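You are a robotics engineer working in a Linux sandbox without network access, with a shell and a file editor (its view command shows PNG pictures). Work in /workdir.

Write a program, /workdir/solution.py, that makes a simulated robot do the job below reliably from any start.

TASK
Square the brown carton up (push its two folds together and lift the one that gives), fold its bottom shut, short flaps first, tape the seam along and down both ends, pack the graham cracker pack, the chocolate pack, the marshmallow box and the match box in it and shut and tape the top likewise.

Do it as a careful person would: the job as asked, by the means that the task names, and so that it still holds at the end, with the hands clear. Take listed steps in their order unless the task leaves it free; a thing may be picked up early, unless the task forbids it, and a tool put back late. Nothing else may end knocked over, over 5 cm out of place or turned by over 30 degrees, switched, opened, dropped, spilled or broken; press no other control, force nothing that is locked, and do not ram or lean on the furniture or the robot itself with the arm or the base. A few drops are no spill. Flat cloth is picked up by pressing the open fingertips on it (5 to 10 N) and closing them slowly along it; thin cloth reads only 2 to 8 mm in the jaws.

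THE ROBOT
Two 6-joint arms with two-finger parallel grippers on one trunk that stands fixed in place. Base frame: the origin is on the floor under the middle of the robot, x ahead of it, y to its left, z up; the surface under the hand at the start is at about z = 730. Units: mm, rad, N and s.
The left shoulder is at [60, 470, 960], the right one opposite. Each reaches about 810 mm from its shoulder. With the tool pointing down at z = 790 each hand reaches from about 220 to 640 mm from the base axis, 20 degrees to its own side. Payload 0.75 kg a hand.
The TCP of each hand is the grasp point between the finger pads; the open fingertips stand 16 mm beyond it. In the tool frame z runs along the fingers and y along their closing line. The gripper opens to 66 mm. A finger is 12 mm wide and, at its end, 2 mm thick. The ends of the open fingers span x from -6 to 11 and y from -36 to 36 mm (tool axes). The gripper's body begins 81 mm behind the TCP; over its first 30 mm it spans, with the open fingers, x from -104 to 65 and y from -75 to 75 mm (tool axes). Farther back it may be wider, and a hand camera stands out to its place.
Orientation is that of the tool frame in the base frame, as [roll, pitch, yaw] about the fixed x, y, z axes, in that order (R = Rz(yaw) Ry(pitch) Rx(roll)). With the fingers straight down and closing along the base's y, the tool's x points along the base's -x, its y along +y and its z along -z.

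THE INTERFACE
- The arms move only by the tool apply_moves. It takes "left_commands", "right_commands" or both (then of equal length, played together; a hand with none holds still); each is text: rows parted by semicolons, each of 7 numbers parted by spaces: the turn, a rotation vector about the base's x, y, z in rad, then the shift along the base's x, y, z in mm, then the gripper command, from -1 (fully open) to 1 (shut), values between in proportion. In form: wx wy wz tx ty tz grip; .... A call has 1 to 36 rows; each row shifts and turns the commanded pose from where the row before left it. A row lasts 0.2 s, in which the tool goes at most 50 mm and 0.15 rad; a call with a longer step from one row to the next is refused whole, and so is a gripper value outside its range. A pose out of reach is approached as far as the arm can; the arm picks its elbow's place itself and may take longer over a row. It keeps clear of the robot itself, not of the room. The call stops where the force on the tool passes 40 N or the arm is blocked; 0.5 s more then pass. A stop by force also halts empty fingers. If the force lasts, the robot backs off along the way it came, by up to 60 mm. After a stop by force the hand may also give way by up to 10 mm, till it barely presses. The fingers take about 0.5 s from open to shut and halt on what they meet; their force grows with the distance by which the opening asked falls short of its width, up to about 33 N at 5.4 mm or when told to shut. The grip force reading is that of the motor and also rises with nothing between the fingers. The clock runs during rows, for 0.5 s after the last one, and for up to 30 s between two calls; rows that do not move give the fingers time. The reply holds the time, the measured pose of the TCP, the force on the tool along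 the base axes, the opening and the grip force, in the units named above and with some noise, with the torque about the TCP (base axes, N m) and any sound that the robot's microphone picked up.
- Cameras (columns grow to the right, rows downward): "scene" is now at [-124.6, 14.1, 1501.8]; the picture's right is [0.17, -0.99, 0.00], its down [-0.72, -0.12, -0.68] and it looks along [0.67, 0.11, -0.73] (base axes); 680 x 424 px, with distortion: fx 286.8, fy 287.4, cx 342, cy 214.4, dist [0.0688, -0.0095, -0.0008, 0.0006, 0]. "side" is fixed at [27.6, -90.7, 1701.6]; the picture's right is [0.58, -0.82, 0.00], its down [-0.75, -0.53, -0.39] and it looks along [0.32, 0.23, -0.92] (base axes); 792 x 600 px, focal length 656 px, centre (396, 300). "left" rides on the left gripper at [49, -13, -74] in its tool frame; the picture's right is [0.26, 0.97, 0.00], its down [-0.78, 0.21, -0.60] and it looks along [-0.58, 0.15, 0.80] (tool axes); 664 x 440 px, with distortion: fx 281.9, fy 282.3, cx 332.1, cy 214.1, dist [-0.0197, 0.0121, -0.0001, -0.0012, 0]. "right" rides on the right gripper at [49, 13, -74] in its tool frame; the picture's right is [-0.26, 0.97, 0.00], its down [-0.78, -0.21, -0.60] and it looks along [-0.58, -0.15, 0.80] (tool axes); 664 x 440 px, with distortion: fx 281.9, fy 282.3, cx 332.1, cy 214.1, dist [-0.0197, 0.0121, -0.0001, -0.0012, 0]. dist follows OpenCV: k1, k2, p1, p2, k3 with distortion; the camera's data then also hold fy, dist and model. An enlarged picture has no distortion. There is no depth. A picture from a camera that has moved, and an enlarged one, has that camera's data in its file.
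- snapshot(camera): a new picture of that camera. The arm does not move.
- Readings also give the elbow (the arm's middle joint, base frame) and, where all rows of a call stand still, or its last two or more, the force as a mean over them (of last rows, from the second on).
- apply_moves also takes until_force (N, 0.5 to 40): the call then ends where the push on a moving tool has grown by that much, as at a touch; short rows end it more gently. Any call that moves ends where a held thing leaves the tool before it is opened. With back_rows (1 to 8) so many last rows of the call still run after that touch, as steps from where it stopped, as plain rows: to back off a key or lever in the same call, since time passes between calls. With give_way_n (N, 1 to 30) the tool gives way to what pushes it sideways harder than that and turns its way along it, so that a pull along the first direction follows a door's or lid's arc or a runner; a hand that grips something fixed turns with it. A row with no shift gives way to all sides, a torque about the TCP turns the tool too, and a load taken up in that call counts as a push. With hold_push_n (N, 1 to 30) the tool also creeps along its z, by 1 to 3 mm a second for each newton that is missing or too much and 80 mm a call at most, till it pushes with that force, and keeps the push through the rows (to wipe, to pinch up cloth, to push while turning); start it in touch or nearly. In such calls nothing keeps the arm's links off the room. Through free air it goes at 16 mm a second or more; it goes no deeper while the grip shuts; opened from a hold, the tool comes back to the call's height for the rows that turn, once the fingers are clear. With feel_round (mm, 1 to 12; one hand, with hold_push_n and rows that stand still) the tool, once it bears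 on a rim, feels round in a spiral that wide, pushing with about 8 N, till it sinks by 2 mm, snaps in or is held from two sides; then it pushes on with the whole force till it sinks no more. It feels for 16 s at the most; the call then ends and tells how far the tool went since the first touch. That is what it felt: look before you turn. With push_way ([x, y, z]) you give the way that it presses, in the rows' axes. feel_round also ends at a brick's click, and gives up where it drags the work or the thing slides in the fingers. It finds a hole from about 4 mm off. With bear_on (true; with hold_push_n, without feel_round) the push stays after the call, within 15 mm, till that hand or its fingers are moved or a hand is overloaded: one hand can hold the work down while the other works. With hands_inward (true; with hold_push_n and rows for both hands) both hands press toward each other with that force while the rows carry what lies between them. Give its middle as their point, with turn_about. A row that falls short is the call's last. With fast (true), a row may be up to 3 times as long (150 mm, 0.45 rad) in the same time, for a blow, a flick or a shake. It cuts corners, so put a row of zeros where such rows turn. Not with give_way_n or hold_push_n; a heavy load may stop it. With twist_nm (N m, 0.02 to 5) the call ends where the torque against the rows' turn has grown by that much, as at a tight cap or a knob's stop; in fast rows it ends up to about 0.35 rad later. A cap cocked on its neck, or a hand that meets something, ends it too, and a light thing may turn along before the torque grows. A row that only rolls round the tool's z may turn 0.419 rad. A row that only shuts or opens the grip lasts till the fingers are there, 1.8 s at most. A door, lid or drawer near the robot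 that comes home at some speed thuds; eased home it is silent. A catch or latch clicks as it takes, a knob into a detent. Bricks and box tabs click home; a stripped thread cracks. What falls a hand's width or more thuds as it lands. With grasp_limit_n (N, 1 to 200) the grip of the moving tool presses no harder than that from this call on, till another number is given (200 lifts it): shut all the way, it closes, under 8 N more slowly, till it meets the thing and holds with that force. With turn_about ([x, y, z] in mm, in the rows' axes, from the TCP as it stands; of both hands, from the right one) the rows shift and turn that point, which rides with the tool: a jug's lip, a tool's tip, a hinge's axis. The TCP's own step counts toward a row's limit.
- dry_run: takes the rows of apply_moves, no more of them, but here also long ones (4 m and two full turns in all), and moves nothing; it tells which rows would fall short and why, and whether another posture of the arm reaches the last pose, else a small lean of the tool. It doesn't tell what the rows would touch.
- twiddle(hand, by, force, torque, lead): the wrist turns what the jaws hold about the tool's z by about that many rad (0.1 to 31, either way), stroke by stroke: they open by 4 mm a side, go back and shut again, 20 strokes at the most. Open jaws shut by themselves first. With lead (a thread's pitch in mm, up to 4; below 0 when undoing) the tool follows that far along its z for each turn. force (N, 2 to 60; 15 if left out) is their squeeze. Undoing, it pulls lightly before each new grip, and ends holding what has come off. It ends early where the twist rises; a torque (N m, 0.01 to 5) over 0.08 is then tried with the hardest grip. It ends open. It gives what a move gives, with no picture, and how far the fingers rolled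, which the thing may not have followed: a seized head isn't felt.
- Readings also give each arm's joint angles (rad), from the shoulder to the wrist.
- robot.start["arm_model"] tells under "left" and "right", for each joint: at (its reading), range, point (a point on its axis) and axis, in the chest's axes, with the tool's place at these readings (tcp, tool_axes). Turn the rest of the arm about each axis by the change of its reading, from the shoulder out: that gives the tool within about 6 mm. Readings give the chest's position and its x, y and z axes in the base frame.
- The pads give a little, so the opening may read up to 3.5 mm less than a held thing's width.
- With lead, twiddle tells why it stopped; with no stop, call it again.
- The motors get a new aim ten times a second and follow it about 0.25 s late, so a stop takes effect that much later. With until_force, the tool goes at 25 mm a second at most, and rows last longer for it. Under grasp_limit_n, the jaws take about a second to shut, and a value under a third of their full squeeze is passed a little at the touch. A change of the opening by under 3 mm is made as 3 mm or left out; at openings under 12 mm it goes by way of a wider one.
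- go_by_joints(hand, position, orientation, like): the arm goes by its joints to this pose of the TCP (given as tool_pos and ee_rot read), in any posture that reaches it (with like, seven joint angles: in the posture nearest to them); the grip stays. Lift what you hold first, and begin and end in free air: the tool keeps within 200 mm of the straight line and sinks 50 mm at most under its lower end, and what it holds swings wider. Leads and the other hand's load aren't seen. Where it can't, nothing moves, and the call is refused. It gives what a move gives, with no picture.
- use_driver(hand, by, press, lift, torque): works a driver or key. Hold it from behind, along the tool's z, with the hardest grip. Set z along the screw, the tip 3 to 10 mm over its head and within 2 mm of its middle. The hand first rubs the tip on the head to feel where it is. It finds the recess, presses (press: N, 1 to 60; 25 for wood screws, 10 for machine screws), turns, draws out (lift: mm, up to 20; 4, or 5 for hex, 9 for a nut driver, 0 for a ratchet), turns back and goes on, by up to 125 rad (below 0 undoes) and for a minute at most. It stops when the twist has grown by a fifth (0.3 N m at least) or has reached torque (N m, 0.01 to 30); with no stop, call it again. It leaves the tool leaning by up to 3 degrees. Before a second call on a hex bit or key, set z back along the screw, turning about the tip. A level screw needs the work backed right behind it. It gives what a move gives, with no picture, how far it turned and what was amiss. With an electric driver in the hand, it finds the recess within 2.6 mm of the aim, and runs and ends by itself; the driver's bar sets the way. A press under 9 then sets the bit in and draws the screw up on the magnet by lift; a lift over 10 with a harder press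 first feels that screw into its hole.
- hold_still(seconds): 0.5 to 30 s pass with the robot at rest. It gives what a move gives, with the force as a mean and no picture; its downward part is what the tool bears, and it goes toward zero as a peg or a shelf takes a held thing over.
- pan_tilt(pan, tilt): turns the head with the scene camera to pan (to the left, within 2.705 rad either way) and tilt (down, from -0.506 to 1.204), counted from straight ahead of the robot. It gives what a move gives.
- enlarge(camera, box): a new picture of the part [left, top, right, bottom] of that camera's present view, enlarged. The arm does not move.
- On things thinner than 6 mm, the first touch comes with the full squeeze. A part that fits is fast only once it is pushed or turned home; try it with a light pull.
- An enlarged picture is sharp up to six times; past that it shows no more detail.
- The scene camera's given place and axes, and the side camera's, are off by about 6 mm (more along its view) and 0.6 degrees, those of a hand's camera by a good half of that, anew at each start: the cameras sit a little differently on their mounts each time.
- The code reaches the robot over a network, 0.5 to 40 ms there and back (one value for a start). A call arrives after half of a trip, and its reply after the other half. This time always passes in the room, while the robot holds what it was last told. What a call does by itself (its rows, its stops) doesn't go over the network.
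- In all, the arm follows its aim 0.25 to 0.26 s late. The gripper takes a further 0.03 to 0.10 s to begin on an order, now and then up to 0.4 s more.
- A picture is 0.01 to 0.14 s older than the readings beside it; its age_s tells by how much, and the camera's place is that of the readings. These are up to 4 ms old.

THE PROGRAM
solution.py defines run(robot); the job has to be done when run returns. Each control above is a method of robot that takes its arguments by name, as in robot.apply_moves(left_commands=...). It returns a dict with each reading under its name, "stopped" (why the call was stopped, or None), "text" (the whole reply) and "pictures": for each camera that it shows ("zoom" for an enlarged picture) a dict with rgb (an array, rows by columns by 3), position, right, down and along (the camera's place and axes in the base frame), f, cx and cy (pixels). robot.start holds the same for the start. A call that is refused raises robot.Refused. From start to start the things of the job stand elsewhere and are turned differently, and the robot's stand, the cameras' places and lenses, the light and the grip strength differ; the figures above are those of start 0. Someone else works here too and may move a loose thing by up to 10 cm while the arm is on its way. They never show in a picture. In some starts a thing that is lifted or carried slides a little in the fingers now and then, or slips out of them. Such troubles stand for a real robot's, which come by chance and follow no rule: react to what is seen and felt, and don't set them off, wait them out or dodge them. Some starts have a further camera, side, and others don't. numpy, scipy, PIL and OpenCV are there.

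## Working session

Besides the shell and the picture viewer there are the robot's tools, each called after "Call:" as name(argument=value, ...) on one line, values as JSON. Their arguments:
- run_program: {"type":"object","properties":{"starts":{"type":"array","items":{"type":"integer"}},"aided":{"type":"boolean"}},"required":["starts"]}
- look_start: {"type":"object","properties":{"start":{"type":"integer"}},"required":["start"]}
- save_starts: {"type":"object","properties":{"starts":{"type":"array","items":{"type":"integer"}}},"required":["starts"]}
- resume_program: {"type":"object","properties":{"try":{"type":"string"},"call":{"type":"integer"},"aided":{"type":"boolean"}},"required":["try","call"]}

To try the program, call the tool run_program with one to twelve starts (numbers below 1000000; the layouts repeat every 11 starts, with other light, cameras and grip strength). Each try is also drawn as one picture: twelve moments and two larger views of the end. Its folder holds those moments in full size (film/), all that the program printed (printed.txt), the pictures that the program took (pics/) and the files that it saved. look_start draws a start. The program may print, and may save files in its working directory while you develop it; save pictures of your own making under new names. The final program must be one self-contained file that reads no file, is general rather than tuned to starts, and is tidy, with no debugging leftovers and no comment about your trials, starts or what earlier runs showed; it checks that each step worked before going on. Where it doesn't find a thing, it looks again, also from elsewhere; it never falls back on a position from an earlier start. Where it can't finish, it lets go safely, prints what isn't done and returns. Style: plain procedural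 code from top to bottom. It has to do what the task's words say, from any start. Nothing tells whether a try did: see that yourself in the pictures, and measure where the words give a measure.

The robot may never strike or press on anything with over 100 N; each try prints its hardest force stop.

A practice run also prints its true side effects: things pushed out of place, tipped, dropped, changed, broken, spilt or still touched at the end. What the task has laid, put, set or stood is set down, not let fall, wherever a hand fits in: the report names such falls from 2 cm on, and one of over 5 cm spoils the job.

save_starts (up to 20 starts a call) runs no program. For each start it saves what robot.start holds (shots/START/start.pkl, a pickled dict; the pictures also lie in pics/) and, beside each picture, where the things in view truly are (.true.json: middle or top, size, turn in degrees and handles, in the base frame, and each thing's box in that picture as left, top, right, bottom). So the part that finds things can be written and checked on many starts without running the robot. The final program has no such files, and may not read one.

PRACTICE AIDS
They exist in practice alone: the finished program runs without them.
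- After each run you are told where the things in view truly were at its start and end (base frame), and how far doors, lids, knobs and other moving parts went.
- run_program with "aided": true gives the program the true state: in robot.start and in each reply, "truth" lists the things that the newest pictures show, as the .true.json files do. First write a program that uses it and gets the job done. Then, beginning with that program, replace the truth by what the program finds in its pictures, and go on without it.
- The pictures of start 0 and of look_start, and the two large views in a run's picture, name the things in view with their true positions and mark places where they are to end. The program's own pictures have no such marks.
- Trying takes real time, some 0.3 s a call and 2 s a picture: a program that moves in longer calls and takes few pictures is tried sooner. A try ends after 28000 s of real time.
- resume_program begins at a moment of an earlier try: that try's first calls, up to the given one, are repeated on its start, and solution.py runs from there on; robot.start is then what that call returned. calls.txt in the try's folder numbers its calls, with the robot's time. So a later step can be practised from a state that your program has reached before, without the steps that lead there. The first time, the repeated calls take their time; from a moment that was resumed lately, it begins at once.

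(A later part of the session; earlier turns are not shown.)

```bash
cd /workdir; wc -l src/*; cat src/1kin.py src/2core.py
```

```text
  110 src/1kin.py
  314 src/2core.py
  243 src/3see.py
  116 src/4survey.py
  240 src/5things.py
  170 src/6square.py
  198 src/7flaps.py
  104 src/8aretrieve.py
  214 src/8btape.py
  112 src/8cturn.py
   84 src/8dpack.py
   27 src/8erun.py
   79 src/9dev.py
 2011 total
"""Erect a flat carton, tape its bottom, pack four things in it, and shut and tape its top.

Lengths are in mm. A hand's pose is the place of its fingertips' end and the tool's orientation matrix;
a thing's pose on the table is (x, y, yaw in degrees).
"""
import cv2
import numpy as np
from scipy.optimize import least_squares
from scipy.spatial.transform import Rotation


# ---------------------------------------------------------------- the arms' geometry

HANDS = ('left', 'right')
X, Y, Z = np.eye(3)
SHOULDER = {'left': np.array([60., 470., 960.]), 'right': np.array([60., -470., 960.])}
JOINT_SIGN = {'left': np.array([-1, 1, 1, -1, 1, -1]), 'right': np.ones(6)}
JOINT_LOW = np.array([-3.03, -1.79, 0.06, -3.03, -1.81, -3.03])
JOINT_HIGH = np.array([3.03, 1.20, 3.08, 3.03, 2.17, 3.03])
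UPPER_ARM, ELBOW_LEAN, FOREARM, WRIST = 305.85, 0.196, 300., 199.7
TIP = 16.
DECK_FRONT, DECK_TOP = 190., 836.
HAND_HULL = np.array([[0, 34, 16], [0, -34, 16], [0, 75, -90], [0, -75, -90], [-104, 0, -100], [65, 0, -85],
                      [0, 35, -200], [0, -35, -200], [35, 0, -200], [-35, 0, -200]], float)
HAND_POINTS = np.array([a + (b - a) * t for a in HAND_HULL for b in HAND_HULL for t in np.arange(0, 0.55, 0.1)])
TOOL_IN_WRIST = np.array([[0., 0., 1.], [0., 1., 0.], [-1., 0., 0.]])

joint_offset = {hand: np.zeros(6) for hand in HANDS}


def vec(*a):
    return np.array(a, float)


def unit(v):
    return np.asarray(v, float) / np.linalg.norm(v)


def about(axis, angle):
    """Rotation by an angle in rad about a unit axis."""
    x, y, z = axis
    k = np.array([[0, -z, y], [z, 0, -x], [-y, x, 0]])
    return np.eye(3) + np.sin(angle) * k + (1 - np.cos(angle)) * k @ k


def turn(axis, degrees):
    return about(axis, np.radians(degrees))


def rotvec(R):
    return Rotation.from_matrix(R).as_rotvec()


def rotation(v):
    return cv2.Rodrigues(np.asarray(v, float))[0]


def wrap(a):
    return (a + np.pi) % (2 * np.pi) - np.pi


def forward(hand, q):
    upper = about(Z, q[0]) @ about(Y, q[1] + ELBOW_LEAN)
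    fore = about(Z, q[0]) @ about(Y, q[1] + q[2] - np.pi / 2)
    R = fore @ about(X, q[3]) @ about(Y, q[4]) @ about(X, q[5]) @ TOOL_IN_WRIST
    return SHOULDER[hand] + UPPER_ARM * upper[:, 2] + FOREARM * fore[:, 0] + WRIST * R[:, 2], R


def on_deck(points):
    return np.any((points[:, 0] < DECK_FRONT) & (points[:, 2] < DECK_TOP))


def inverse(hand, p, R, like):
    """Joint angles for a pose, in the posture nearest to `like`; None where there are none."""
    w = p - WRIST * R[:, 2] - SHOULDER[hand]
    d = np.linalg.norm(w)
    if not 120 < d < UPPER_ARM + FOREARM - 3 or on_deck(p + HAND_HULL @ R.T):
        return None
    heading = np.arctan2(w[1], w[0])
    lean = np.arctan2(np.hypot(w[0], w[1]), w[2])
    at_shoulder = np.arccos((UPPER_ARM ** 2 + d * d - FOREARM ** 2) / (2 * UPPER_ARM * d))
    at_elbow = np.arccos((UPPER_ARM ** 2 + FOREARM ** 2 - d * d) / (2 * UPPER_ARM * FOREARM))
    q1 = lean - at_shoulder - ELBOW_LEAN
    q2 = np.pi - at_elbow + ELBOW_LEAN
    M = (about(Z, heading) @ about(Y, q1 + q2 - np.pi / 2)).T @ R @ TOOL_IN_WRIST.T
    q4 = np.arccos(np.clip(M[0, 0], -1, 1))
    q3, q5 = np.arctan2(M[1, 0], -M[2, 0]), np.arctan2(M[0, 1], M[0, 2])
    q = vec(heading, q1, q2, q3, q4, q5)
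    if like is not None:
        wrists = [like[3:] + wrap(wrist - like[3:]) for wrist in (q[3:], vec(q3 + np.pi, -q4, q5 + np.pi))]
        q[3:] = min(wrists, key=lambda wrist: np.abs(wrist - like[3:]).sum())
    motors = q - joint_offset[hand]
    return q if np.all(motors > JOINT_LOW) and np.all(motors < JOINT_HIGH) else None


def follow(hand, tips, R, q):
    """The next posture on a path; where the wrist is nearly straight, the tool may lean a little off."""
    wanted = R
    for _ in range(4):
        reached = inverse(hand, tips - TIP * R[:, 2], R, q)
        if reached is None or abs(reached[3] - q[3]) < 0.3:
            break
        roll = q[3] + np.clip(reached[3] - q[3], -0.2, 0.2)
        fore = about(Z, reached[0]) @ about(Y, reached[1] + reached[2] - np.pi / 2) @ about(X, roll)
        bend = np.arctan2(-fore[:, 2] @ wanted[:, 2], fore[:, 0] @ wanted[:, 2])
        rest = (fore @ about(Y, bend)).T @ wanted @ TOOL_IN_WRIST.T
        R = fore @ about(Y, bend) @ about(X, np.arctan2(rest[2, 1], rest[1, 1])) @ TOOL_IN_WRIST
    if reached is None or np.abs(reached - q).max() > 0.5 or R[:, 2] @ wanted[:, 2] < 0.99:
        return None
    return reached


# ---------------------------------------------------------------- moving the arms

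TABLE, LEAFLET_FOOT = 730., 590.
DOWN = np.diag([-1., 1., -1.])
state = {}


class Trouble(Exception):
    """A step cannot be done."""


def need(condition, trouble):
    if not condition:
        raise Trouble(trouble)


def frame(z, y):
    """Tool orientation with the fingers along z, closing as nearly along y as can be."""
    z = unit(z)
    y = unit(y - z * (y @ z))
    return np.column_stack([np.cross(y, z), y, z])


def leaning(toward, degrees):
    """Finger direction: down, with the tips ahead in a level direction."""
    return -Z * np.cos(np.radians(degrees)) + toward * np.sin(np.radians(degrees))


def read_pose(hand):
    """The TCP's pose as the motors tell it."""
    reading = state['reading']
    return np.array(reading[hand + '_tool_pos']), Rotation.from_euler('xyz', reading[hand + '_ee_rot']).as_matrix()


def read_joints(hand):
    rough = np.array(state['reading'][hand + '_joint angles'])[[0, 1, 3, 4, 5, 6]] * JOINT_SIGN[hand]
    fine = inverse(hand, *read_pose(hand), rough)
    return rough if fine is None or np.abs(fine - rough).max() > 0.01 else fine


def joints(hand):
    return read_joints(hand) + joint_offset[hand]


def tip_pose(hand):
    """Where the fingertips' end is, and the tool's orientation."""
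    p, R = forward(hand, joints(hand))
    return p + TIP * R[:, 2], R


def tip(hand):
    return tip_pose(hand)[0]


def force(hand):
    return np.array(state['reading'][hand + '_contact_force'])


def gap(hand):
    return state['reading'][hand + '_finger_gap']


def aim(hand):
    """The fingertip pose that the hand was last sent to."""
    p, R = forward(hand, state[hand]['q'])
    return p + TIP * R[:, 2], R


def lag(hand):
    """How far the fingertips are held back from their aim."""
    return aim(hand)[0] - tip(hand)


def with_play(hand):
    """The joint command that brings a joint to its aim against friction and sag."""
    arm = state[hand]
    q = arm['q']
    p, R = forward(hand, q)
    elbow = UPPER_ARM * np.sin(q[1] + ELBOW_LEAN) / 100
    load = np.linalg.norm((p - 100 * R[:, 2] - SHOULDER[hand])[:2]) / 100
    up = vec(3.5, 11.5 - 4.9 * elbow - 0.4 * load, -1.5, 4, 10, 4) / 1000
    down = vec(-3, -9.5 - 6.5 * elbow - 4 * load, -19, -4, 0, -4) / 1000
    command = q - joint_offset[hand] + arm['trim'] + (up + down) / 2 + arm['way'] * (up - down) / 2
    return np.clip(command, JOINT_LOW, JOINT_HIGH)


def next_rows(hands):
    """The rows that take the hands' commanded poses to their joint commands."""
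    steps = {}
    for hand in hands:
        arm = state[hand]
        p, R = forward(hand, with_play(hand))
        steps[hand] = np.r_[rotvec(R @ arm['sent'][1].T), p - arm['sent'][0]]
        arm['sent'] = p, R
    count = 1 + int(max(max(np.linalg.norm(s[:3]) / 0.148, np.linalg.norm(s[3:]) / 49) for s in steps.values()))
    return {hand: [' '.join('%.5f' % v for v in np.r_[s / count, np.clip(1 - state[hand]['gap'] / 33, -1, 1)])] * count
            for hand, s in steps.items()}


def take_over(hand):
    """Give the hand a known commanded pose, where it has come to rest."""
    p, R = read_pose(hand)
    p = p + 3 * Z + 5 * X * on_deck(p + HAND_POINTS @ R.T + 6 * X)
    try:
        state['reading'] = state['robot'].go_by_joints(hand=hand, position=list(p), orientation=list(state['reading'][hand + '_ee_rot']),
                                                       like=list(state['reading'][hand + '_joint angles']))
    except state['robot'].Refused:
        pass
    state[hand].update(q=joints(hand), way=np.zeros(6), trim=np.zeros(6), sent=(p, R))


def send(rows, **options):
    """Play rows for one or both hands; True unless the robot stopped them."""
    for first in range(0, len(next(iter(rows.values()))), 36):
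        commands = {hand + '_commands': ';'.join(r[first:first + 36]) for hand, r in rows.items()}
        state['reading'] = state['robot'].apply_moves(**commands, **options)
        state['rips'] += sum(line.count('rip') for line in state['reading']['text'].splitlines() if line.startswith('heard'))
        if state['reading']['stopped'] or 'out of reach' in state['reading']['text']:
            note('   STOP', state['reading']['stopped'] or [l[:200] for l in state['reading']['text'].splitlines() if 'out of reach' in l], [np.round(joints(h), 2).tolist() for h in rows])
            state['halted'] = state['reading']['stopped']
            for hand in HANDS:
                take_over(hand)
            return False
    return True


def plan(paths, step, start=None):
    """Joint angles, row by row, along straight lines through fingertip poses; None if out of reach."""
    q = {hand: state[hand]['q'] if start is None else start[hand] for hand in paths}
    planned = {hand: [] for hand in paths}
    for k in range(max(len(path) for path in paths.values())):
        legs, count = {}, 1
        for hand, path in paths.items():
            p, R = forward(hand, q[hand])
            p = p + TIP * R[:, 2]
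            goal, attitude = path[min(k, len(path) - 1)]
            legs[hand] = p, R, goal - p, rotvec(attitude @ R.T)
            count = max(count, np.linalg.norm(goal - p) / step, np.linalg.norm(legs[hand][3]) * 330 / step)
        count = int(np.ceil(count - 1e-3))
        for hand, (p, R, shift, spin) in legs.items():
            for part in np.arange(1, count + 1) / count:
                attitude = rotation(spin * part) @ R
                reached = follow(hand, p + shift * part, attitude, q[hand])
                if reached is None:
                    note('   unreachable', hand, p + shift * part, attitude[:, 2], np.round(q[hand], 2).tolist()) if start is None and (step < 30 or len(paths) > 1) else 0
                    return None
                q[hand] = reached
                planned[hand].append(reached)
    return planned


def play(planned, tries=3):
    """Go through planned postures; where the arm merely fell short of one, go on from the next."""
    rows = {hand: [] for hand in planned}
    for postures in zip(*planned.values()):
        for hand, q in zip(planned, postures):
            arm = state[hand]
            change = q - arm['q']
            arm['way'] = np.clip(arm['way'] + change / 0.001, -1, 1)
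            arm['trim'] = arm['trim'] * np.exp(-np.abs(change).max() / 0.5)
            arm['q'] = q
        for hand, more in next_rows(planned).items():
            rows[hand] += more
    if send(rows):
        return True
    if state['halted'] or tries == 1:
        return False
    reached = np.argmin(sum(np.abs(np.array(planned[hand]) - joints(hand)).sum(axis=1) for hand in planned))
    return play({hand: postures[reached + 1:] or postures[-1:] for hand, postures in planned.items()}, tries - 1)


def move(left=None, right=None, step=30.):
    """Move one or both hands through fingertip poses (position, orientation), in step with each other."""
    paths = {hand: path if isinstance(path, list) else [path]
             for hand, path in zip(HANDS, (left, right)) if path is not None}
    planned = plan(paths, step)
    need(planned, 'a pose is out of reach')
    return play(planned)


def go(hand, path, step=30.):
    return move(**{hand: path}, step=step)


def shift(hand, by, step=30.):
    p, R = aim(hand)
    return go(hand, (p + by, R), step)


def settle(*hands, within=1.0):
    """Trim the joint commands of free hands till the tips read where they were sent."""
    for _ in range(5):
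        astray = [hand for hand in hands if np.linalg.norm(tip(hand) - aim(hand)[0]) > within]
        for hand in astray:
            arm = state[hand]
            error = np.clip(arm['q'] - joints(hand), -0.03, 0.03)
            off = np.abs(error) > vec(1, 1, 1.3, 3, 2.5, 8) * within / 1000
            onward = error * arm['way'] > 0
            arm['trim'] = arm['trim'] + off * error * np.where(onward, 0.9, 0.4)
            arm['way'] = np.where(off, np.sign(error), arm['way'])
        if not astray or not send(next_rows(astray)):
            return


def creep(ways, most, give=4., step=2., push=np.inf):
    """Advance hands, each along its own way, till they give or push that much; whether all did."""
    free, going = {hand: force(hand) for hand in ways}, ways
    for _ in range(int(most / step)):
        if not move(**{hand: (aim(hand)[0] + step * way, aim(hand)[1]) for hand, way in going.items()}):
            return False
        going = {hand: way for hand, way in ways.items() if lag(hand) @ way < give and (free[hand] - force(hand)) @ way < push}
        if not going:
            return True
    return False


def raised(pose, height):
    return pose[0] + height * Z, pose[1]


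def together(poses):
    """Paths for both hands from a list of poses for both."""
    return {hand: [pose[hand] for pose in poses] for hand in HANDS}


def jaws(left=None, right=None, **options):
    """Set the openings, in mm."""
    openings = {hand: opening for hand, opening in zip(HANDS, (left, right)) if opening is not None}
    for hand, opening in openings.items():
        state[hand]['gap'] = opening
    return send(next_rows(openings), **options)


def posture(hand, pose):
    """Joint angles for a fingertip pose, with the wrist bent its usual way; None if out of reach."""
    p, R = pose
    return inverse(hand, p - TIP * R[:, 2], R, None)


def ease(hand, pose):
    """How far, in rad, the joints are from their limits and the elbow from straight at a pose; 0 if out of reach."""
    q = posture(hand, pose)
    return 0 if q is None else min((q - JOINT_LOW).min(), (JOINT_HIGH - q).min(), q[2] - 0.4)


def blend(start, goal):
    """Postures, row by row, along a line in joint space; while the wrist passes through straight, the other joints wait."""
    stops = [start, goal]
    if start[4] * goal[4] < 0:
        straight = start + (goal - start) * start[4] / (start[4] - goal[4])
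        stops[1:1] = [np.r_[straight[:4], 0.25 * np.sign(q[4]), straight[5]] for q in stops]
    return [q for a, b in zip(stops, stops[1:])
            for q in np.linspace(a, b, 2 + int(np.abs((b - a) * vec(15, 15, 12, 8, 8, 8)).max()))[1:]]


def begin(robot):
    state.update(robot=robot, reading=robot.start, rips=0,
                 full={hand: [0, 0, *robot.start['pictures'][hand]['rgb'].shape[1::-1]] for hand in HANDS})
    for hand in HANDS:
        state[hand] = {'gap': 66. if gap(hand) > 63 else max(gap(hand) - 8, 0)}
        take_over(hand)


def touching(bulk, points):
    """Which points are in or close to an upright block: the middle of its foot, its way and its extents."""
    middle, way, size = bulk
    local = (points - middle) @ np.column_stack([way, np.cross(Z, way), Z])
    return np.all(np.abs(local) < size + 12, axis=1)


def hand_points(hand, q):
    p, R = forward(hand, q)
    return p + HAND_POINTS @ R.T


def clear(hand, postures):
    """Whether the hand stays off the carton, and well above the table, in all these postures."""
    for q in postures:
        hull = hand_points(hand, q)
        if np.any(hull[:, 2] < TABLE + 68) or on_deck(hull):
            return False
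        if np.any((hull[:, 0] > LEAFLET_FOOT + 0.7 * (hull[:, 2] - TABLE)) & (np.abs(hull[:, 1] + 90) < 300)):
            return False
        if 'bulk' in state and touching(state['bulk'], hull).any():
            return False
    return True


def in_reach(hand, poses, bulks=()):
    """Whether a hand gets to these poses, and keeps off the robot's deck and off some bulks."""
    postures = (posture(hand, pose) for pose in poses)
    return all(q is not None and not on_deck(hand_points(hand, q - joint_offset[hand]) - 3 * X)
               and not any(touching(bulk, hand_points(hand, q)).any() for bulk in bulks if bulk) for q in postures)


def climb(hand, q, height):
    """Postures that raise the hand from one by a height: straight up if it can, else from the shoulder."""
    p, R = forward(hand, q)
    planned = plan({hand: [(p + TIP * R[:, 2] + height * Z, R)]}, 30., {hand: q})
    return [q] + (planned[hand] if planned else blend(q, q - vec(0, height / 450, 0, 0, 0, 0)))


def travel(hand, pose):
    """Go to a fingertip pose, over the carton and the things on the table."""
    goal = posture(hand, pose)
    need(goal is not None, 'a pose is out of reach')
    rises, sinks = ([climb(hand, q, height) if height else [q] for height in range(0, 300, 40)] for q in (state[hand]['q'], goal))
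    for rise, sink in sorted(((a, b) for a in rises for b in sinks), key=lambda ends: len(ends[0]) + len(ends[1])):
        across = blend(rise[-1], sink[-1])
        if clear(hand, across):
            return need(play({hand: rise[1:] + across + sink[-2::-1]}), 'the %s hand was stopped on its way' % hand)
    raise Trouble('the %s hand finds no free way' % hand)
```

```bash
cd /workdir; cat src/3see.py src/5things.py
```

```text
# ---------------------------------------------------------------- seeing

# hue from, hue to (degrees, counted on past 360), saturation from, saturation to, least brightness
COLOURS = {'card': (18, 48, 0.25, 0.64, 0.18), 'table': (60, 150, 0.09, 0.31, 0.11), 'paper': (0, 360, 0, 0.2, 0.5),
           'green': (70, 135, 0.35, 1, 0.12), 'purple': (250, 322, 0.25, 1, 0.12), 'pink': (322, 368, 0.18, 0.56, 0.25),
           'yellow': (35, 58, 0.62, 1, 0.2), 'red': (350, 374, 0.58, 1, 0.15), 'roll': (15, 36, 0.68, 1, 0.15),
           'dull table': (60, 170, 0.07, 0.31, 0.11), 'shade': (40, 62, 0.09, 0.5, 0.11), 'inside': (12, 140, 0.3, 1, 0.02),
           'lit': (0, 360, 0, 1, 0)}
# Limits of brightness, against the table's.
LIGHT = {'dull table': (0, 1.33), 'shade': (0, 0.8), 'lit': (0.8, np.inf)}
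TABLE_TINT = np.float32([0.894, 1, 0.793])
CORNERS = np.array([[x, y, z] for x in (-0.5, 0.5) for y in (-0.5, 0.5) for z in (-0.5, 0.5)])
MOUNT_SPREAD = {'left': vec(2.5, 2.5, 5, 0.005, 0.005, 0.005), 'right': vec(2.5, 2.5, 5, 0.005, 0.005, 0.005),
                'scene': vec(4, 4, 8, 0.008, 0.008, 0.008)}
OFFSET_SPREAD = np.radians([0.7, 0.5, 0.5, 2.5, 2, 2.5])
PLAN = np.stack(np.meshgrid(np.arange(150, 860, 2.), np.arange(-720, 560, 2.), [TABLE]), axis=-1)[:, :, 0]

LENGTH, WIDTH, HEIGHT, FLAP, BOARD = 230., 160., 100., 80., 3.5

mount_error = {camera: np.zeros(6) for camera in MOUNT_SPREAD}
balance = {}


def as_view(camera, picture):
    """A picture with its colours balanced on the table, and with what is needed to place its camera."""
    view = dict(picture, camera=camera, place=np.array(picture['position']),
                axes=np.column_stack([picture['right'], picture['down'], picture['along']]))
    rgb = cv2.GaussianBlur(picture['rgb'].astype(np.float32) / 255, (0, 0), 0.8)
    hue, saturation, brightness = cv2.split(cv2.cvtColor(rgb, cv2.COLOR_RGB2HSV))
    table = rgb[(hue > 56) & (hue < 175) & (saturation > 0.08) & (saturation < 0.36) & (brightness > 0.15)]
    if len(table) > 0.05 * hue.size:
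        balance[camera] = TABLE_TINT / np.median(table / table[:, 1:2], axis=0), np.median(table[:, 1])
    gain, view['level'] = balance.get(camera, (1, 0.4))
    view['hsv'] = cv2.cvtColor(rgb * gain, cv2.COLOR_RGB2HSV)
    if camera in HANDS:
        p, R = read_pose(camera)
        view.update(joints=read_joints(camera), place=R.T @ (view['place'] - p), axes=R.T @ view['axes'])
    return view


def eye(view):
    """The calibrated place and axes of the camera that took a view."""
    camera = view['camera']
    error = mount_error[camera]
    place, axes = view['place'] + view['axes'] @ error[:3], view['axes'] @ rotation(error[3:])
    if camera in HANDS:
        p, R = forward(camera, view['joints'] + joint_offset[camera])
        return p + R @ place, R @ axes
    return place, axes


def project(view, points):
    place, axes = eye(view)
    local = (points - place) @ axes
    return local[..., :2] / np.maximum(local[..., 2:], 15) * view['f'] + vec(view['cx'], view['cy'])


def hand_view(hand):
    reply = state['robot'].enlarge(camera=hand, box=state['full'][hand])
    return as_view(hand, reply['pictures']['zoom'])


def scene_view(point, width):
    """An enlarged picture from the head, about `width` mm across at a point."""
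    whole = state['scene']
    rows, columns = whole['rgb'].shape[:2]
    half = min(width * whole['f'] / np.linalg.norm(point - whole['place']), columns) / 2 * vec(1, rows / columns)
    middle = np.clip(project(whole, point), half, vec(columns, rows) - half)
    reply = state['robot'].enlarge(camera='scene', box=[int(v) for v in np.r_[middle - half, middle + half]])
    return as_view('scene', reply['pictures']['zoom'])


def sample(view, kind, points):
    """A picture's colours, as 'rgb' or 'hsv', at points."""
    pixels = np.clip(project(view, points), 0, np.array(view[kind].shape[1::-1]) - 1).astype(int)
    return view[kind][pixels[..., 1], pixels[..., 0]]


def mask(view, *colours):
    hue, saturation, brightness = cv2.split(view['hsv'])
    found = np.zeros(hue.shape, bool)
    for colour in colours:
        first, last, pale, strong, dark = COLOURS[colour]
        dim, bright = vec(*LIGHT.get(colour, (0, np.inf))) * view['level']
        found |= (((hue - first) % 360 <= last - first) & (saturation >= pale) & (saturation <= strong)
                  & (brightness >= max(dark, dim)) & (brightness <= bright))
    return found.astype(np.uint8)


def tidied(cells, least, fill=1):
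    """A mask without its specks and gaps."""
    cells = cv2.morphologyEx(cells, cv2.MORPH_OPEN, np.ones((least, least), np.uint8))
    return cv2.morphologyEx(cells, cv2.MORPH_CLOSE, np.ones((fill, fill), np.uint8))


def stretches(view, colours, area):
    """The patches of these colours that are larger than an area, in pixels."""
    _, labels, stats, _ = cv2.connectedComponentsWithStats(tidied(mask(view, *colours), 5))
    return ((labels > 0) & (stats[:, cv2.CC_STAT_AREA] > area)[labels]).astype(np.uint8)


def grown(cells, by):
    return cv2.dilate(cells, np.ones((1 + 2 * int(by),) * 2, np.uint8))


def border(outside, within, most):
    """Pixels where the outside of a thing ends, each with its outward direction."""
    rows, columns = np.nonzero(within & outside & grown(1 - outside, 1))
    keep = slice(None, None, 1 + len(rows) // most)
    rows, columns = rows[keep], columns[keep]
    soft = cv2.GaussianBlur(outside.astype(np.float32), (0, 0), 2)
    outward = np.column_stack([cv2.Sobel(soft, -1, *order)[rows, columns] for order in ((1, 0), (0, 1))])
    outward /= np.linalg.norm(outward, axis=1, keepdims=True) + 1e-9
    return np.column_stack([columns, rows]) + 0.5 - 0.8 * outward, outward


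def rim(view, colours, beyond=('table',), most=250, area=0, within=1):
    """The border of the colours beyond a thing, where it lies near the thing's own."""
    outside = stretches(view, beyond, area)
    return border(outside, within & grown(tidied(mask(view, *colours) & ~outside, 3), 4), most)


def off_outline(view, parts, pixels):
    """How far pixels lie outside the outline of convex parts, and which way that outline faces there."""
    distance, facing = np.full(len(pixels), np.inf), np.zeros((len(pixels), 2))
    for flat in project(view, np.asarray(parts)):
        corners = flat[cv2.convexHull(flat.astype(np.float32), returnPoints=False)[:, 0]]
        sides = np.roll(corners, -1, axis=0) - corners
        normals = sides[:, ::-1] * vec(1, -1) / (np.linalg.norm(sides, axis=1, keepdims=True) + 1e-9)
        beyond = pixels @ normals.T - (corners * normals).sum(axis=1)
        nearer = beyond.max(axis=1) < distance
        distance[nearer], facing[nearer] = beyond.max(axis=1)[nearer], normals[beyond.argmax(axis=1)[nearer]]
    return distance, facing


def fit_outlines(rims, shapes, guess, spread, gates=(40, 15, 5, 2.5)):
    """Fit numbers to rims (view, shape's name, pixels, outward); shapes(numbers) gives the parts under each name.

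    Returns the numbers, their uncertainty and how many pixels agree."""
    guess, spread = np.asarray(guess, float), np.asarray(spread, float)
    scaled = np.zeros(len(guess))
    for gate in gates:
        parts, kept = shapes(guess + spread * scaled), []
        for view, name, pixels, outward in rims:
            distance, facing = off_outline(view, parts[name], pixels)
            kept.append((view, name, pixels[(np.abs(distance) < gate) & ((facing * outward).sum(axis=1) > 0.7)]))

        def misses(numbers):
            parts = shapes(guess + spread * numbers)
            distance = np.concatenate([off_outline(view, parts[name], pixels)[0] for view, name, pixels in kept])
            return np.r_[np.sign(distance) * np.sqrt(np.log1p((5 * distance / gate) ** 2)) * gate / 15, numbers]

        solved = least_squares(misses, scaled, diff_step=None, max_nfev=12, ftol=1e-3, method='trf')
        scaled = solved.x
    doubt = spread * np.sqrt(np.diag(np.linalg.inv(solved.jac.T @ solved.jac)))
    shapes(guess + spread * scaled)
    return guess + spread * scaled, doubt, sum(len(pixels) for _, _, pixels in kept)


def placed(parts, pose):
    """Parts given about a point on the table, put at a pose (x, y, yaw in degrees)."""
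    return np.asarray(parts) @ turn(Z, pose[2]).T + vec(pose[0], pose[1], TABLE)


def slab(start, end, half):
    """A board that runs from one (x, z) to another, with its inner face there, `half` to either side in y."""
    along = unit(np.subtract(end, start))
    return [[x - along[1] * t, y, z + along[0] * t] for x, z in (start, end) for y in (-half, half) for t in (0, BOARD)]


def lying(angle):
    """The tube on its side, about its left fold, with the short walls at an angle to the table."""
    left, low, rise = vec(0, BOARD), vec(LENGTH, BOARD), WIDTH * vec(np.cos(np.radians(angle)), np.sin(np.radians(angle)))
    return [slab(low, left, 132.5), slab(left, left + rise, 128.5), slab(left + rise, low + rise, 132.5), slab(low + rise, low, 128.5)]


def block(size, middle=None):
    return CORNERS * size + (size[2] / 2 * Z if middle is None else middle)


def silhouette(view, parts):
    inside = np.zeros(view['rgb'].shape[:2], np.uint8)
    for flat in project(view, np.asarray(parts)):
        cv2.fillConvexPoly(inside, cv2.convexHull(np.clip(flat, -5000, 5000).astype(np.int32)), 1)
    return inside


def share(view, parts, *colours):
    """How much of the parts' picture has one of these colours."""
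    inside = silhouette(view, parts)
    return (cv2.medianBlur(mask(view, *colours), 9) & inside).sum() / max(inside.sum(), 1)


def mask_at(view, cells, grid):
    """A picture's mask at a grid of points; 0 where they are out of view."""
    pixels = (project(view, grid) - 0.5).astype(np.float32)
    return cv2.remap(cells, pixels[..., 0], pixels[..., 1], cv2.INTER_NEAREST)


def plan_view(view, colour, height):
    """In which cells of the plan a colour is seen, if it lies at a height above the table."""
    return mask_at(view, mask(view, colour), PLAN + height * Z)


def spanned(cells):
    """The convex hull of a mask's larger patches."""
    cells = tidied(cells, 11)
    return cv2.fillConvexPoly(cells, cv2.convexHull(cv2.findNonZero(cells)), 1) if cells.any() else cells


def table_top(view, height=0):
    """The cells of the plan that have the table behind them."""
    return spanned(plan_view(view, 'table', height))


def blobs(view, colour, height, fill=9, least=3):
    """Patches of a colour on the table, the largest first, as (middle, long and short side, yaw of the long side)."""
    cells = tidied(tidied(plan_view(view, colour, height) & table_top(view, height), 3, fill), least)
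    found = []
    for contour in sorted(cv2.findContours(cells, cv2.RETR_EXTERNAL, cv2.CHAIN_APPROX_SIMPLE)[0], key=cv2.contourArea)[::-1]:
        middle, sides, yaw = cv2.minAreaRect(contour)
        found.append((PLAN[0, 0, :2] + 2 * vec(*middle), 2 * max(sides), 2 * min(sides), yaw + 90 * (sides[1] > sides[0])))
    return found


def calibrate(views, flat):
    """Find the joints' offsets and the cameras' mounts from views of the flat carton; returns how many pixels agree."""
    def shapes(numbers):
        for k, hand in enumerate(HANDS):
            joint_offset[hand] = numbers[3 + 6 * k:9 + 6 * k]
        for k, camera in enumerate(MOUNT_SPREAD):
            mount_error[camera] = numbers[15 + 6 * k:21 + 6 * k]
        return {'flat': placed(lying(2), numbers)}

    rims = []
    for view in views:
        pixels, outward = rim(view, ('card',), most=5000)
        near = np.nonzero(np.abs(off_outline(view, placed(lying(2), flat), pixels)[0]) < 70)[0]
        rims.append((view, 'flat', pixels[near[::1 + len(near) // 140]], outward[near[::1 + len(near) // 140]]))
    spread = np.r_[15, 15, 2, OFFSET_SPREAD, OFFSET_SPREAD, np.concatenate(list(MOUNT_SPREAD.values()))]
    return fit_outlines(rims, shapes, np.r_[flat, np.zeros(30)], spread, gates=(60, 30, 15, 8, 4, 2.5))[2]


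# ---------------------------------------------------------------- the gun and the packs on the table

PACKS = {'chocolate pack': ('purple', vec(125, 50, 26)), 'match box': ('yellow', vec(85, 48, 26)),
         'graham cracker pack': ('green', vec(125, 55, 40)), 'marshmallow box': ('pink', vec(105, 56, 42))}
HUB, ROLLER = vec(34.5, 7.5, 29), vec(141.5, -50.5, 29)
RING = [vec(np.cos(a), np.sin(a), 0) for a in np.linspace(0, 2 * np.pi, 20, endpoint=False)]
HANDLE = [[x, -18 + y * b, 29 + z * c] for x in (-152, -27) for b, c in ((11, 11), (5, 17)) for y in (-1, 1) for z in (-1, 1)]
# A model lists the colours, those it may border on and the convex parts of each of a thing's pieces.
GUN = [(('roll',), ('table', 'paper'), [[HUB + 54.5 * r + z * Z for r in RING for z in (-24, 24)]]),
       (('red',), ('roll',), [[HUB + 37 * r + z * Z for r in RING for z in (23, 24)]]),
       (('red',), ('table', 'card'), [HANDLE])]
GUN_DOCK, PACKING_STATION = vec(470, -455, 55), vec(375, -5, 0)
# A grip is the fingertips' place and the tool's orientation in the thing's own frame.
SHOVE_GRIP = vec(-60, -18, 13), DOWN
WORK_GRIP = vec(-60, -18, 15), turn(Y, -45) @ DOWN @ turn(Z, 180)


def locate(model, view, guess):
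    """The pose of a thing that lies near a guess; None if it is not there."""
    rims = []
    for k, (colours, beyond, parts) in enumerate(model):
        inside = silhouette(view, placed(parts, guess))
        rims.append((view, k, *rim(view, colours, beyond, area=0.4 * inside.sum() * ('lit' in colours), within=grown(inside, 40))))
    fits = [fit_outlines(rims, lambda pose: [placed(parts, pose) for *_, parts in model], guess + turn(Z, guess[2]) @ Y * aside, (20, 20, 10))
            for aside in (0, -7, 7)]
    pose, doubt, count = max(fits, key=lambda fit: fit[2])
    (colour, *_), _, body = model[-1]
    inside, own = silhouette(view, placed(body, pose)), tidied(mask(view, colour), 3)
    area = max(inside.sum(), 1)
    past_ends = silhouette(view, placed(np.array(body) * vec(1.35, 1, 1), pose)) & ~grown(inside, 2 + 0.03 * area ** 0.5)
    filled, spilt = (own & inside).sum() / area, (own & past_ends).sum() / area
    empty = (stretches(view, ('dull table',), 0.4 * area) & inside).sum() / area
    note('   locate', view['camera'], colour, pose, doubt, count, np.round(100 * vec(filled, empty, spilt)))
    there = filled > 0.12 and empty < 0.18 and (spilt < 0.025 or model is GUN)
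    outlined = doubt.max() < 3.5 and count > 50
    return pose if there and (outlined or model is not GUN and view['camera'] in HANDS and filled > 0.4) else None


def find_gun():
    for view in looks(vec(480, -420, TABLE), 700):
        patches = blobs(view, 'red', 45, fill=3)[:4]
        hubs = [middle for middle, long, short, _ in patches if 55 < short and long < 100]
        handles = [middle for middle, long, short, _ in patches if long > 70]
        for hub, handle in ((a, b) for a in hubs for b in handles if 80 < np.linalg.norm(a - b) < 170):
            yaw = np.degrees(np.arctan2(*(hub - handle)[::-1])) - 11
            pose = locate(GUN, view, np.r_[hub - (turn(Z, yaw) @ HUB)[:2], yaw])
            if pose is not None:
                return pose
    raise Trouble('the tape gun is not in sight')


def pack_model(name):
    colour, size = PACKS[name]
    return [((colour, 'lit'), ('dull table', 'shade'), [block(size)])]


def find_pack(name):
    """A pack's pose on the table, and the view that shows it."""
    colour, size = PACKS[name]
    for view in looks(vec(440, 200, TABLE), 850):
        for middle, _, _, yaw in blobs(view, colour, size[2] / 2)[:2]:
            for more in (0, 30, -30, 90):
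                pose = locate(pack_model(name), view, np.r_[middle, yaw + more])
                if pose is not None:
                    return pose, view
    raise Trouble('the %s is not in sight' % name)


def gripping(pose, grip, height=0.):
    return placed(grip[0], pose) + height * Z, turn(Z, pose[2]) @ grip[1]


def take(hand, model, pose, grip, width, squeeze):
    """Look closely at a thing, from ever nearer, and shut the fingers on it. Returns its pose."""
    jaws(**{hand: 66})
    for height in (110, 65, 80, 65):
        travel(hand, gripping(pose, grip, height))
        settle(hand)
        seen = locate(model, hand_view(hand), pose)
        if seen is not None:
            before, pose = pose, seen
            if height < 100 and np.abs(pose - before).max() < 4:
                break
    need(seen is not None, 'a thing is not where it was')
    go(hand, gripping(pose, grip, 36), step=15)
    settle(hand, within=0.7)
    for height in (24, 12, 0):
        need(go(hand, gripping(pose, grip, height), step=6) and lag(hand)[2] > -5, 'the fingers came down on something')
    settle(hand)
    jaws(**{hand: 0}, grasp_limit_n=squeeze)
    rep('   took', hand)
    need(abs(gap(hand) - width) < 5, 'the fingers missed their grip')
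    return pose


def let_go(hand, opening=66):
    jaws(**{hand: opening}, grasp_limit_n=FULL_SQUEEZE)
    shift(hand, 80 * Z, step=15)


def shove_gun(goal):
    """Slide the gun over the table to a pose, and note where it came from; returns the pose that it has then."""
    for _ in range(3):
        pose = find_gun()
        if 'gun home' in state and np.all(np.abs(pose - goal) < (16, 16, 7)):
            return pose
        pose = take('right', GUN, pose, SHOVE_GRIP, 22, FULL_SQUEEZE)
        note('   gun', pose, tr('tape gun'))
        state.setdefault('gun home', pose)
        go('right', [gripping(pose + (goal - pose) * part, SHOVE_GRIP, 1) for part in np.linspace(0, 1, 7)[1:]], step=12)
        settle('right', within=2)
        let_go('right')
        park('right')
    raise Trouble('the tape gun does not stay where it is put')


def pack_grips(pose, size, leans=(0,), rolls=(0,), bulk=None, lift=110):
    """Grips across a pack's width that the left hand can reach, clear of a bulk, the most upright first."""
    tilts = sorted(((lean, roll) for lean in leans for roll in rolls), key=lambda tilt: abs(tilt[0]) + 3 * abs(tilt[1]))
    attitudes = [turn(Y, lean) @ turn(X, roll) @ DOWN @ turn(Z, flip) for lean, roll in tilts for flip in (0, 180)]
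    grips = [(vec(8 * R[0, 0], 0, min(size[2] - 14, 23 - 15 * abs(R[2, 1]))), R) for R in attitudes]
    farther = pose + 14 * unit(np.r_[pose[:2] - SHOULDER['left'][:2], 0])
    return [grip for grip in grips if in_reach('left', [gripping(pose, grip)], [bulk])
            and in_reach('left', [gripping(pose, grip, lift), gripping(farther, grip), gripping(farther, grip, lift)])]


def fetching_grips(pose, size):
    return pack_grips(pose, size, range(-30, 31, 10), (0, -6, 6), state.get('bulk'))


def packing_grips(pose, size, margin=0):
    """Upright grips on a pack that keep the hand off the carton, as it stands open for packing."""
    bulk = placed(0 * Z, PACKING_STATION), X, vec(LENGTH / 2 + 5, WIDTH / 2 + 58, HEIGHT + FLAP) + margin
    return pack_grips(pose, size, bulk=bulk, lift=175)


def best_spots(view, pose, size, spots, most):
    """Spots for a pack, near and free ones first, where other things take up at most that share of the room it needs."""
    free = cv2.medianBlur(mask(view, 'table'), 9) | grown(silhouette(view, placed([block(size)], pose)), 5)
    room = np.stack(np.meshgrid(*[np.linspace(-0.5, 0.5, 20)] * 2, [0]), axis=-1)[:, :, 0] * (size + vec(30, 36, 0))
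    taken = [(spot, 1 - mask_at(view, free, placed(room, spot)).mean()) for spot in spots]
    return [spot for spot, part in sorted(taken, key=lambda item: np.linalg.norm(item[0] - pose) + 4000 * item[1]) if part <= most]


def tow(hand, top, shifts, doubt=0, bulks=()):
    """Press the shut fingertips on a thing, whose top may be off by a doubt in height, and draw it by the first shift in reach."""
    def stroke(by, lean, flip):
        ends = (top, lean), (top + by, min(lean, 28))
        return [(p - 3 * unit(by), frame(leaning(-unit(by), degrees), flip * by)) for p, degrees in ends]

    strokes = (stroke(by, lean, flip) for by in shifts for lean in (35, 25, 45, 15, 53) for flip in (1, -1))
    start, end = next((ends for ends in strokes if in_reach(hand, [raised(at, height) for at in ends for height in (-12 - doubt, 50)], bulks)),
                      (None, None))
    need(start, 'a thing lies out of reach')
    note('   slide', end[0] - start[0], start[1][:, 2])
    jaws(**{hand: 0})
    travel(hand, raised(start, 50))
    go(hand, raised(start, 10 + doubt))
    settle(hand)
    if creep({hand: -Z}, 24 + 2 * doubt, give=8, step=1.5, push=8):
        rep('   on it', hand)
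        go(hand, raised(end, (aim(hand)[0] - start[0])[2]), step=6)
    shift(hand, 55 * Z)


def slide(name, pose, view):
    """Draw a pack that the jaws cannot get round to where they can."""
    size = PACKS[name][1]
    spots = [pose + far * turn(Z, heading) @ X for far in (30, 50, 80, 120, 170) for heading in range(0, 360, 30)]
    shifts = (spot - pose for spot in best_spots(view, pose, size, spots, 1) if fetching_grips(0.2 * pose + 0.8 * spot, size))
    tow('left', placed(size[2] * Z, pose), shifts)


def has_slid(name, grip):
    """Whether the left hand's camera shows a lifted pack well off its place in the fingers."""
    colour, size = PACKS[name]
    view, (p, R) = hand_view('left'), tip_pose('left')

    def held(numbers):
        return [[p + (block(size) - grip[0] + numbers[:3]) @ turn(Y, numbers[3]).T @ grip[1] @ R.T]]

    rims = [(view, 0, *border(1 - tidied(mask(view, colour), 3, 15), grown(silhouette(view, held(np.zeros(4))[0]), 80), 400))]
    fits = [fit_outlines(rims, held, (along, 0, 0, 0), (15, 2, 2, 15), (gate, 15, 5, 3)) for along in (0, -25, 25) for gate in (20, 80)]
    along, _, _, pitch = max(fits, key=lambda fit: fit[2] - 0.4 * abs(fit[0][0]))[0]
    note('   in hand', along, pitch, [fit[2] for fit in fits], tr(name))
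    return abs(along) > 11 or abs(pitch) > 12


def carry(name, grip, way):
    """Take a gripped pack through poses; if it slides in the fingers or meets something, put it back."""
    passed = [raised(aim('left'), 1)]
    for pose in way:
        planned = plan({'left': [pose]}, 5 if pose is way[-1] else 15)
        arrived = planned and play(planned)
        need(abs(gap('left') - PACKS[name][1][1]) < 6, 'the %s slipped from the fingers' % name)
        if not arrived or pose is way[0] and has_slid(name, grip):
            go('left', passed[::-1], step=10)
            raise Trouble('the %s did not get to its place' % name)
        passed.append(pose)
        settle('left', within=1.5)


def relay(name, pose, view):
    """Lift a pack to a free spot where it can be taken for packing."""
    size = PACKS[name][1]
    spots = [vec(x, y, pose[2] + (yaw - pose[2] + 90) % 180 - 90) for x in range(280, 620, 20) for y in range(170, 470, 20) for yaw in (0, 90)]
    spots = [spot for spot in best_spots(view, pose, size, spots, 0.04) if packing_grips(spot, size, 10)]
    ways = ((grip, spot) for grip in fetching_grips(pose, size) for spot in spots
            if plan({'left': [gripping(pose, grip, 70), gripping(spot, grip, 70), gripping(spot, grip)]}, 30,
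                    {'left': posture('left', gripping(pose, grip))}))
    grip, spot = next(ways, (None, None))
    need(grip, 'there is no free spot for the ' + name)
    pose = take('left', pack_model(name), pose, grip, size[1], PACK_SQUEEZE)
    note('   to', spot, 'grip', grip[1][:, 2])
    carry(name, grip, [gripping(pose, grip, 70)] + [gripping(spot, grip, height) for height in (70, 12, 1)])
    let_go('left')


def fetch(name):
    """A pack's pose, once it lies where it can be taken for packing: not in the carton's way, too far off or too near."""
    size = PACKS[name][1]
    for _ in range(6):
        pose, view = find_pack(name)
        note('  ', name, pose, tr(name))
        if packing_grips(pose, size):
            return pose
        if fetching_grips(pose, size):
            relay(name, pose, view)
        else:
            slide(name, pose, view)
        park('left')
    raise Trouble('the %s does not stay where it is put' % name)


def make_room():
    insist(shove_gun, GUN_DOCK)
    for name in PACKS:
        insist(fetch, name)
```

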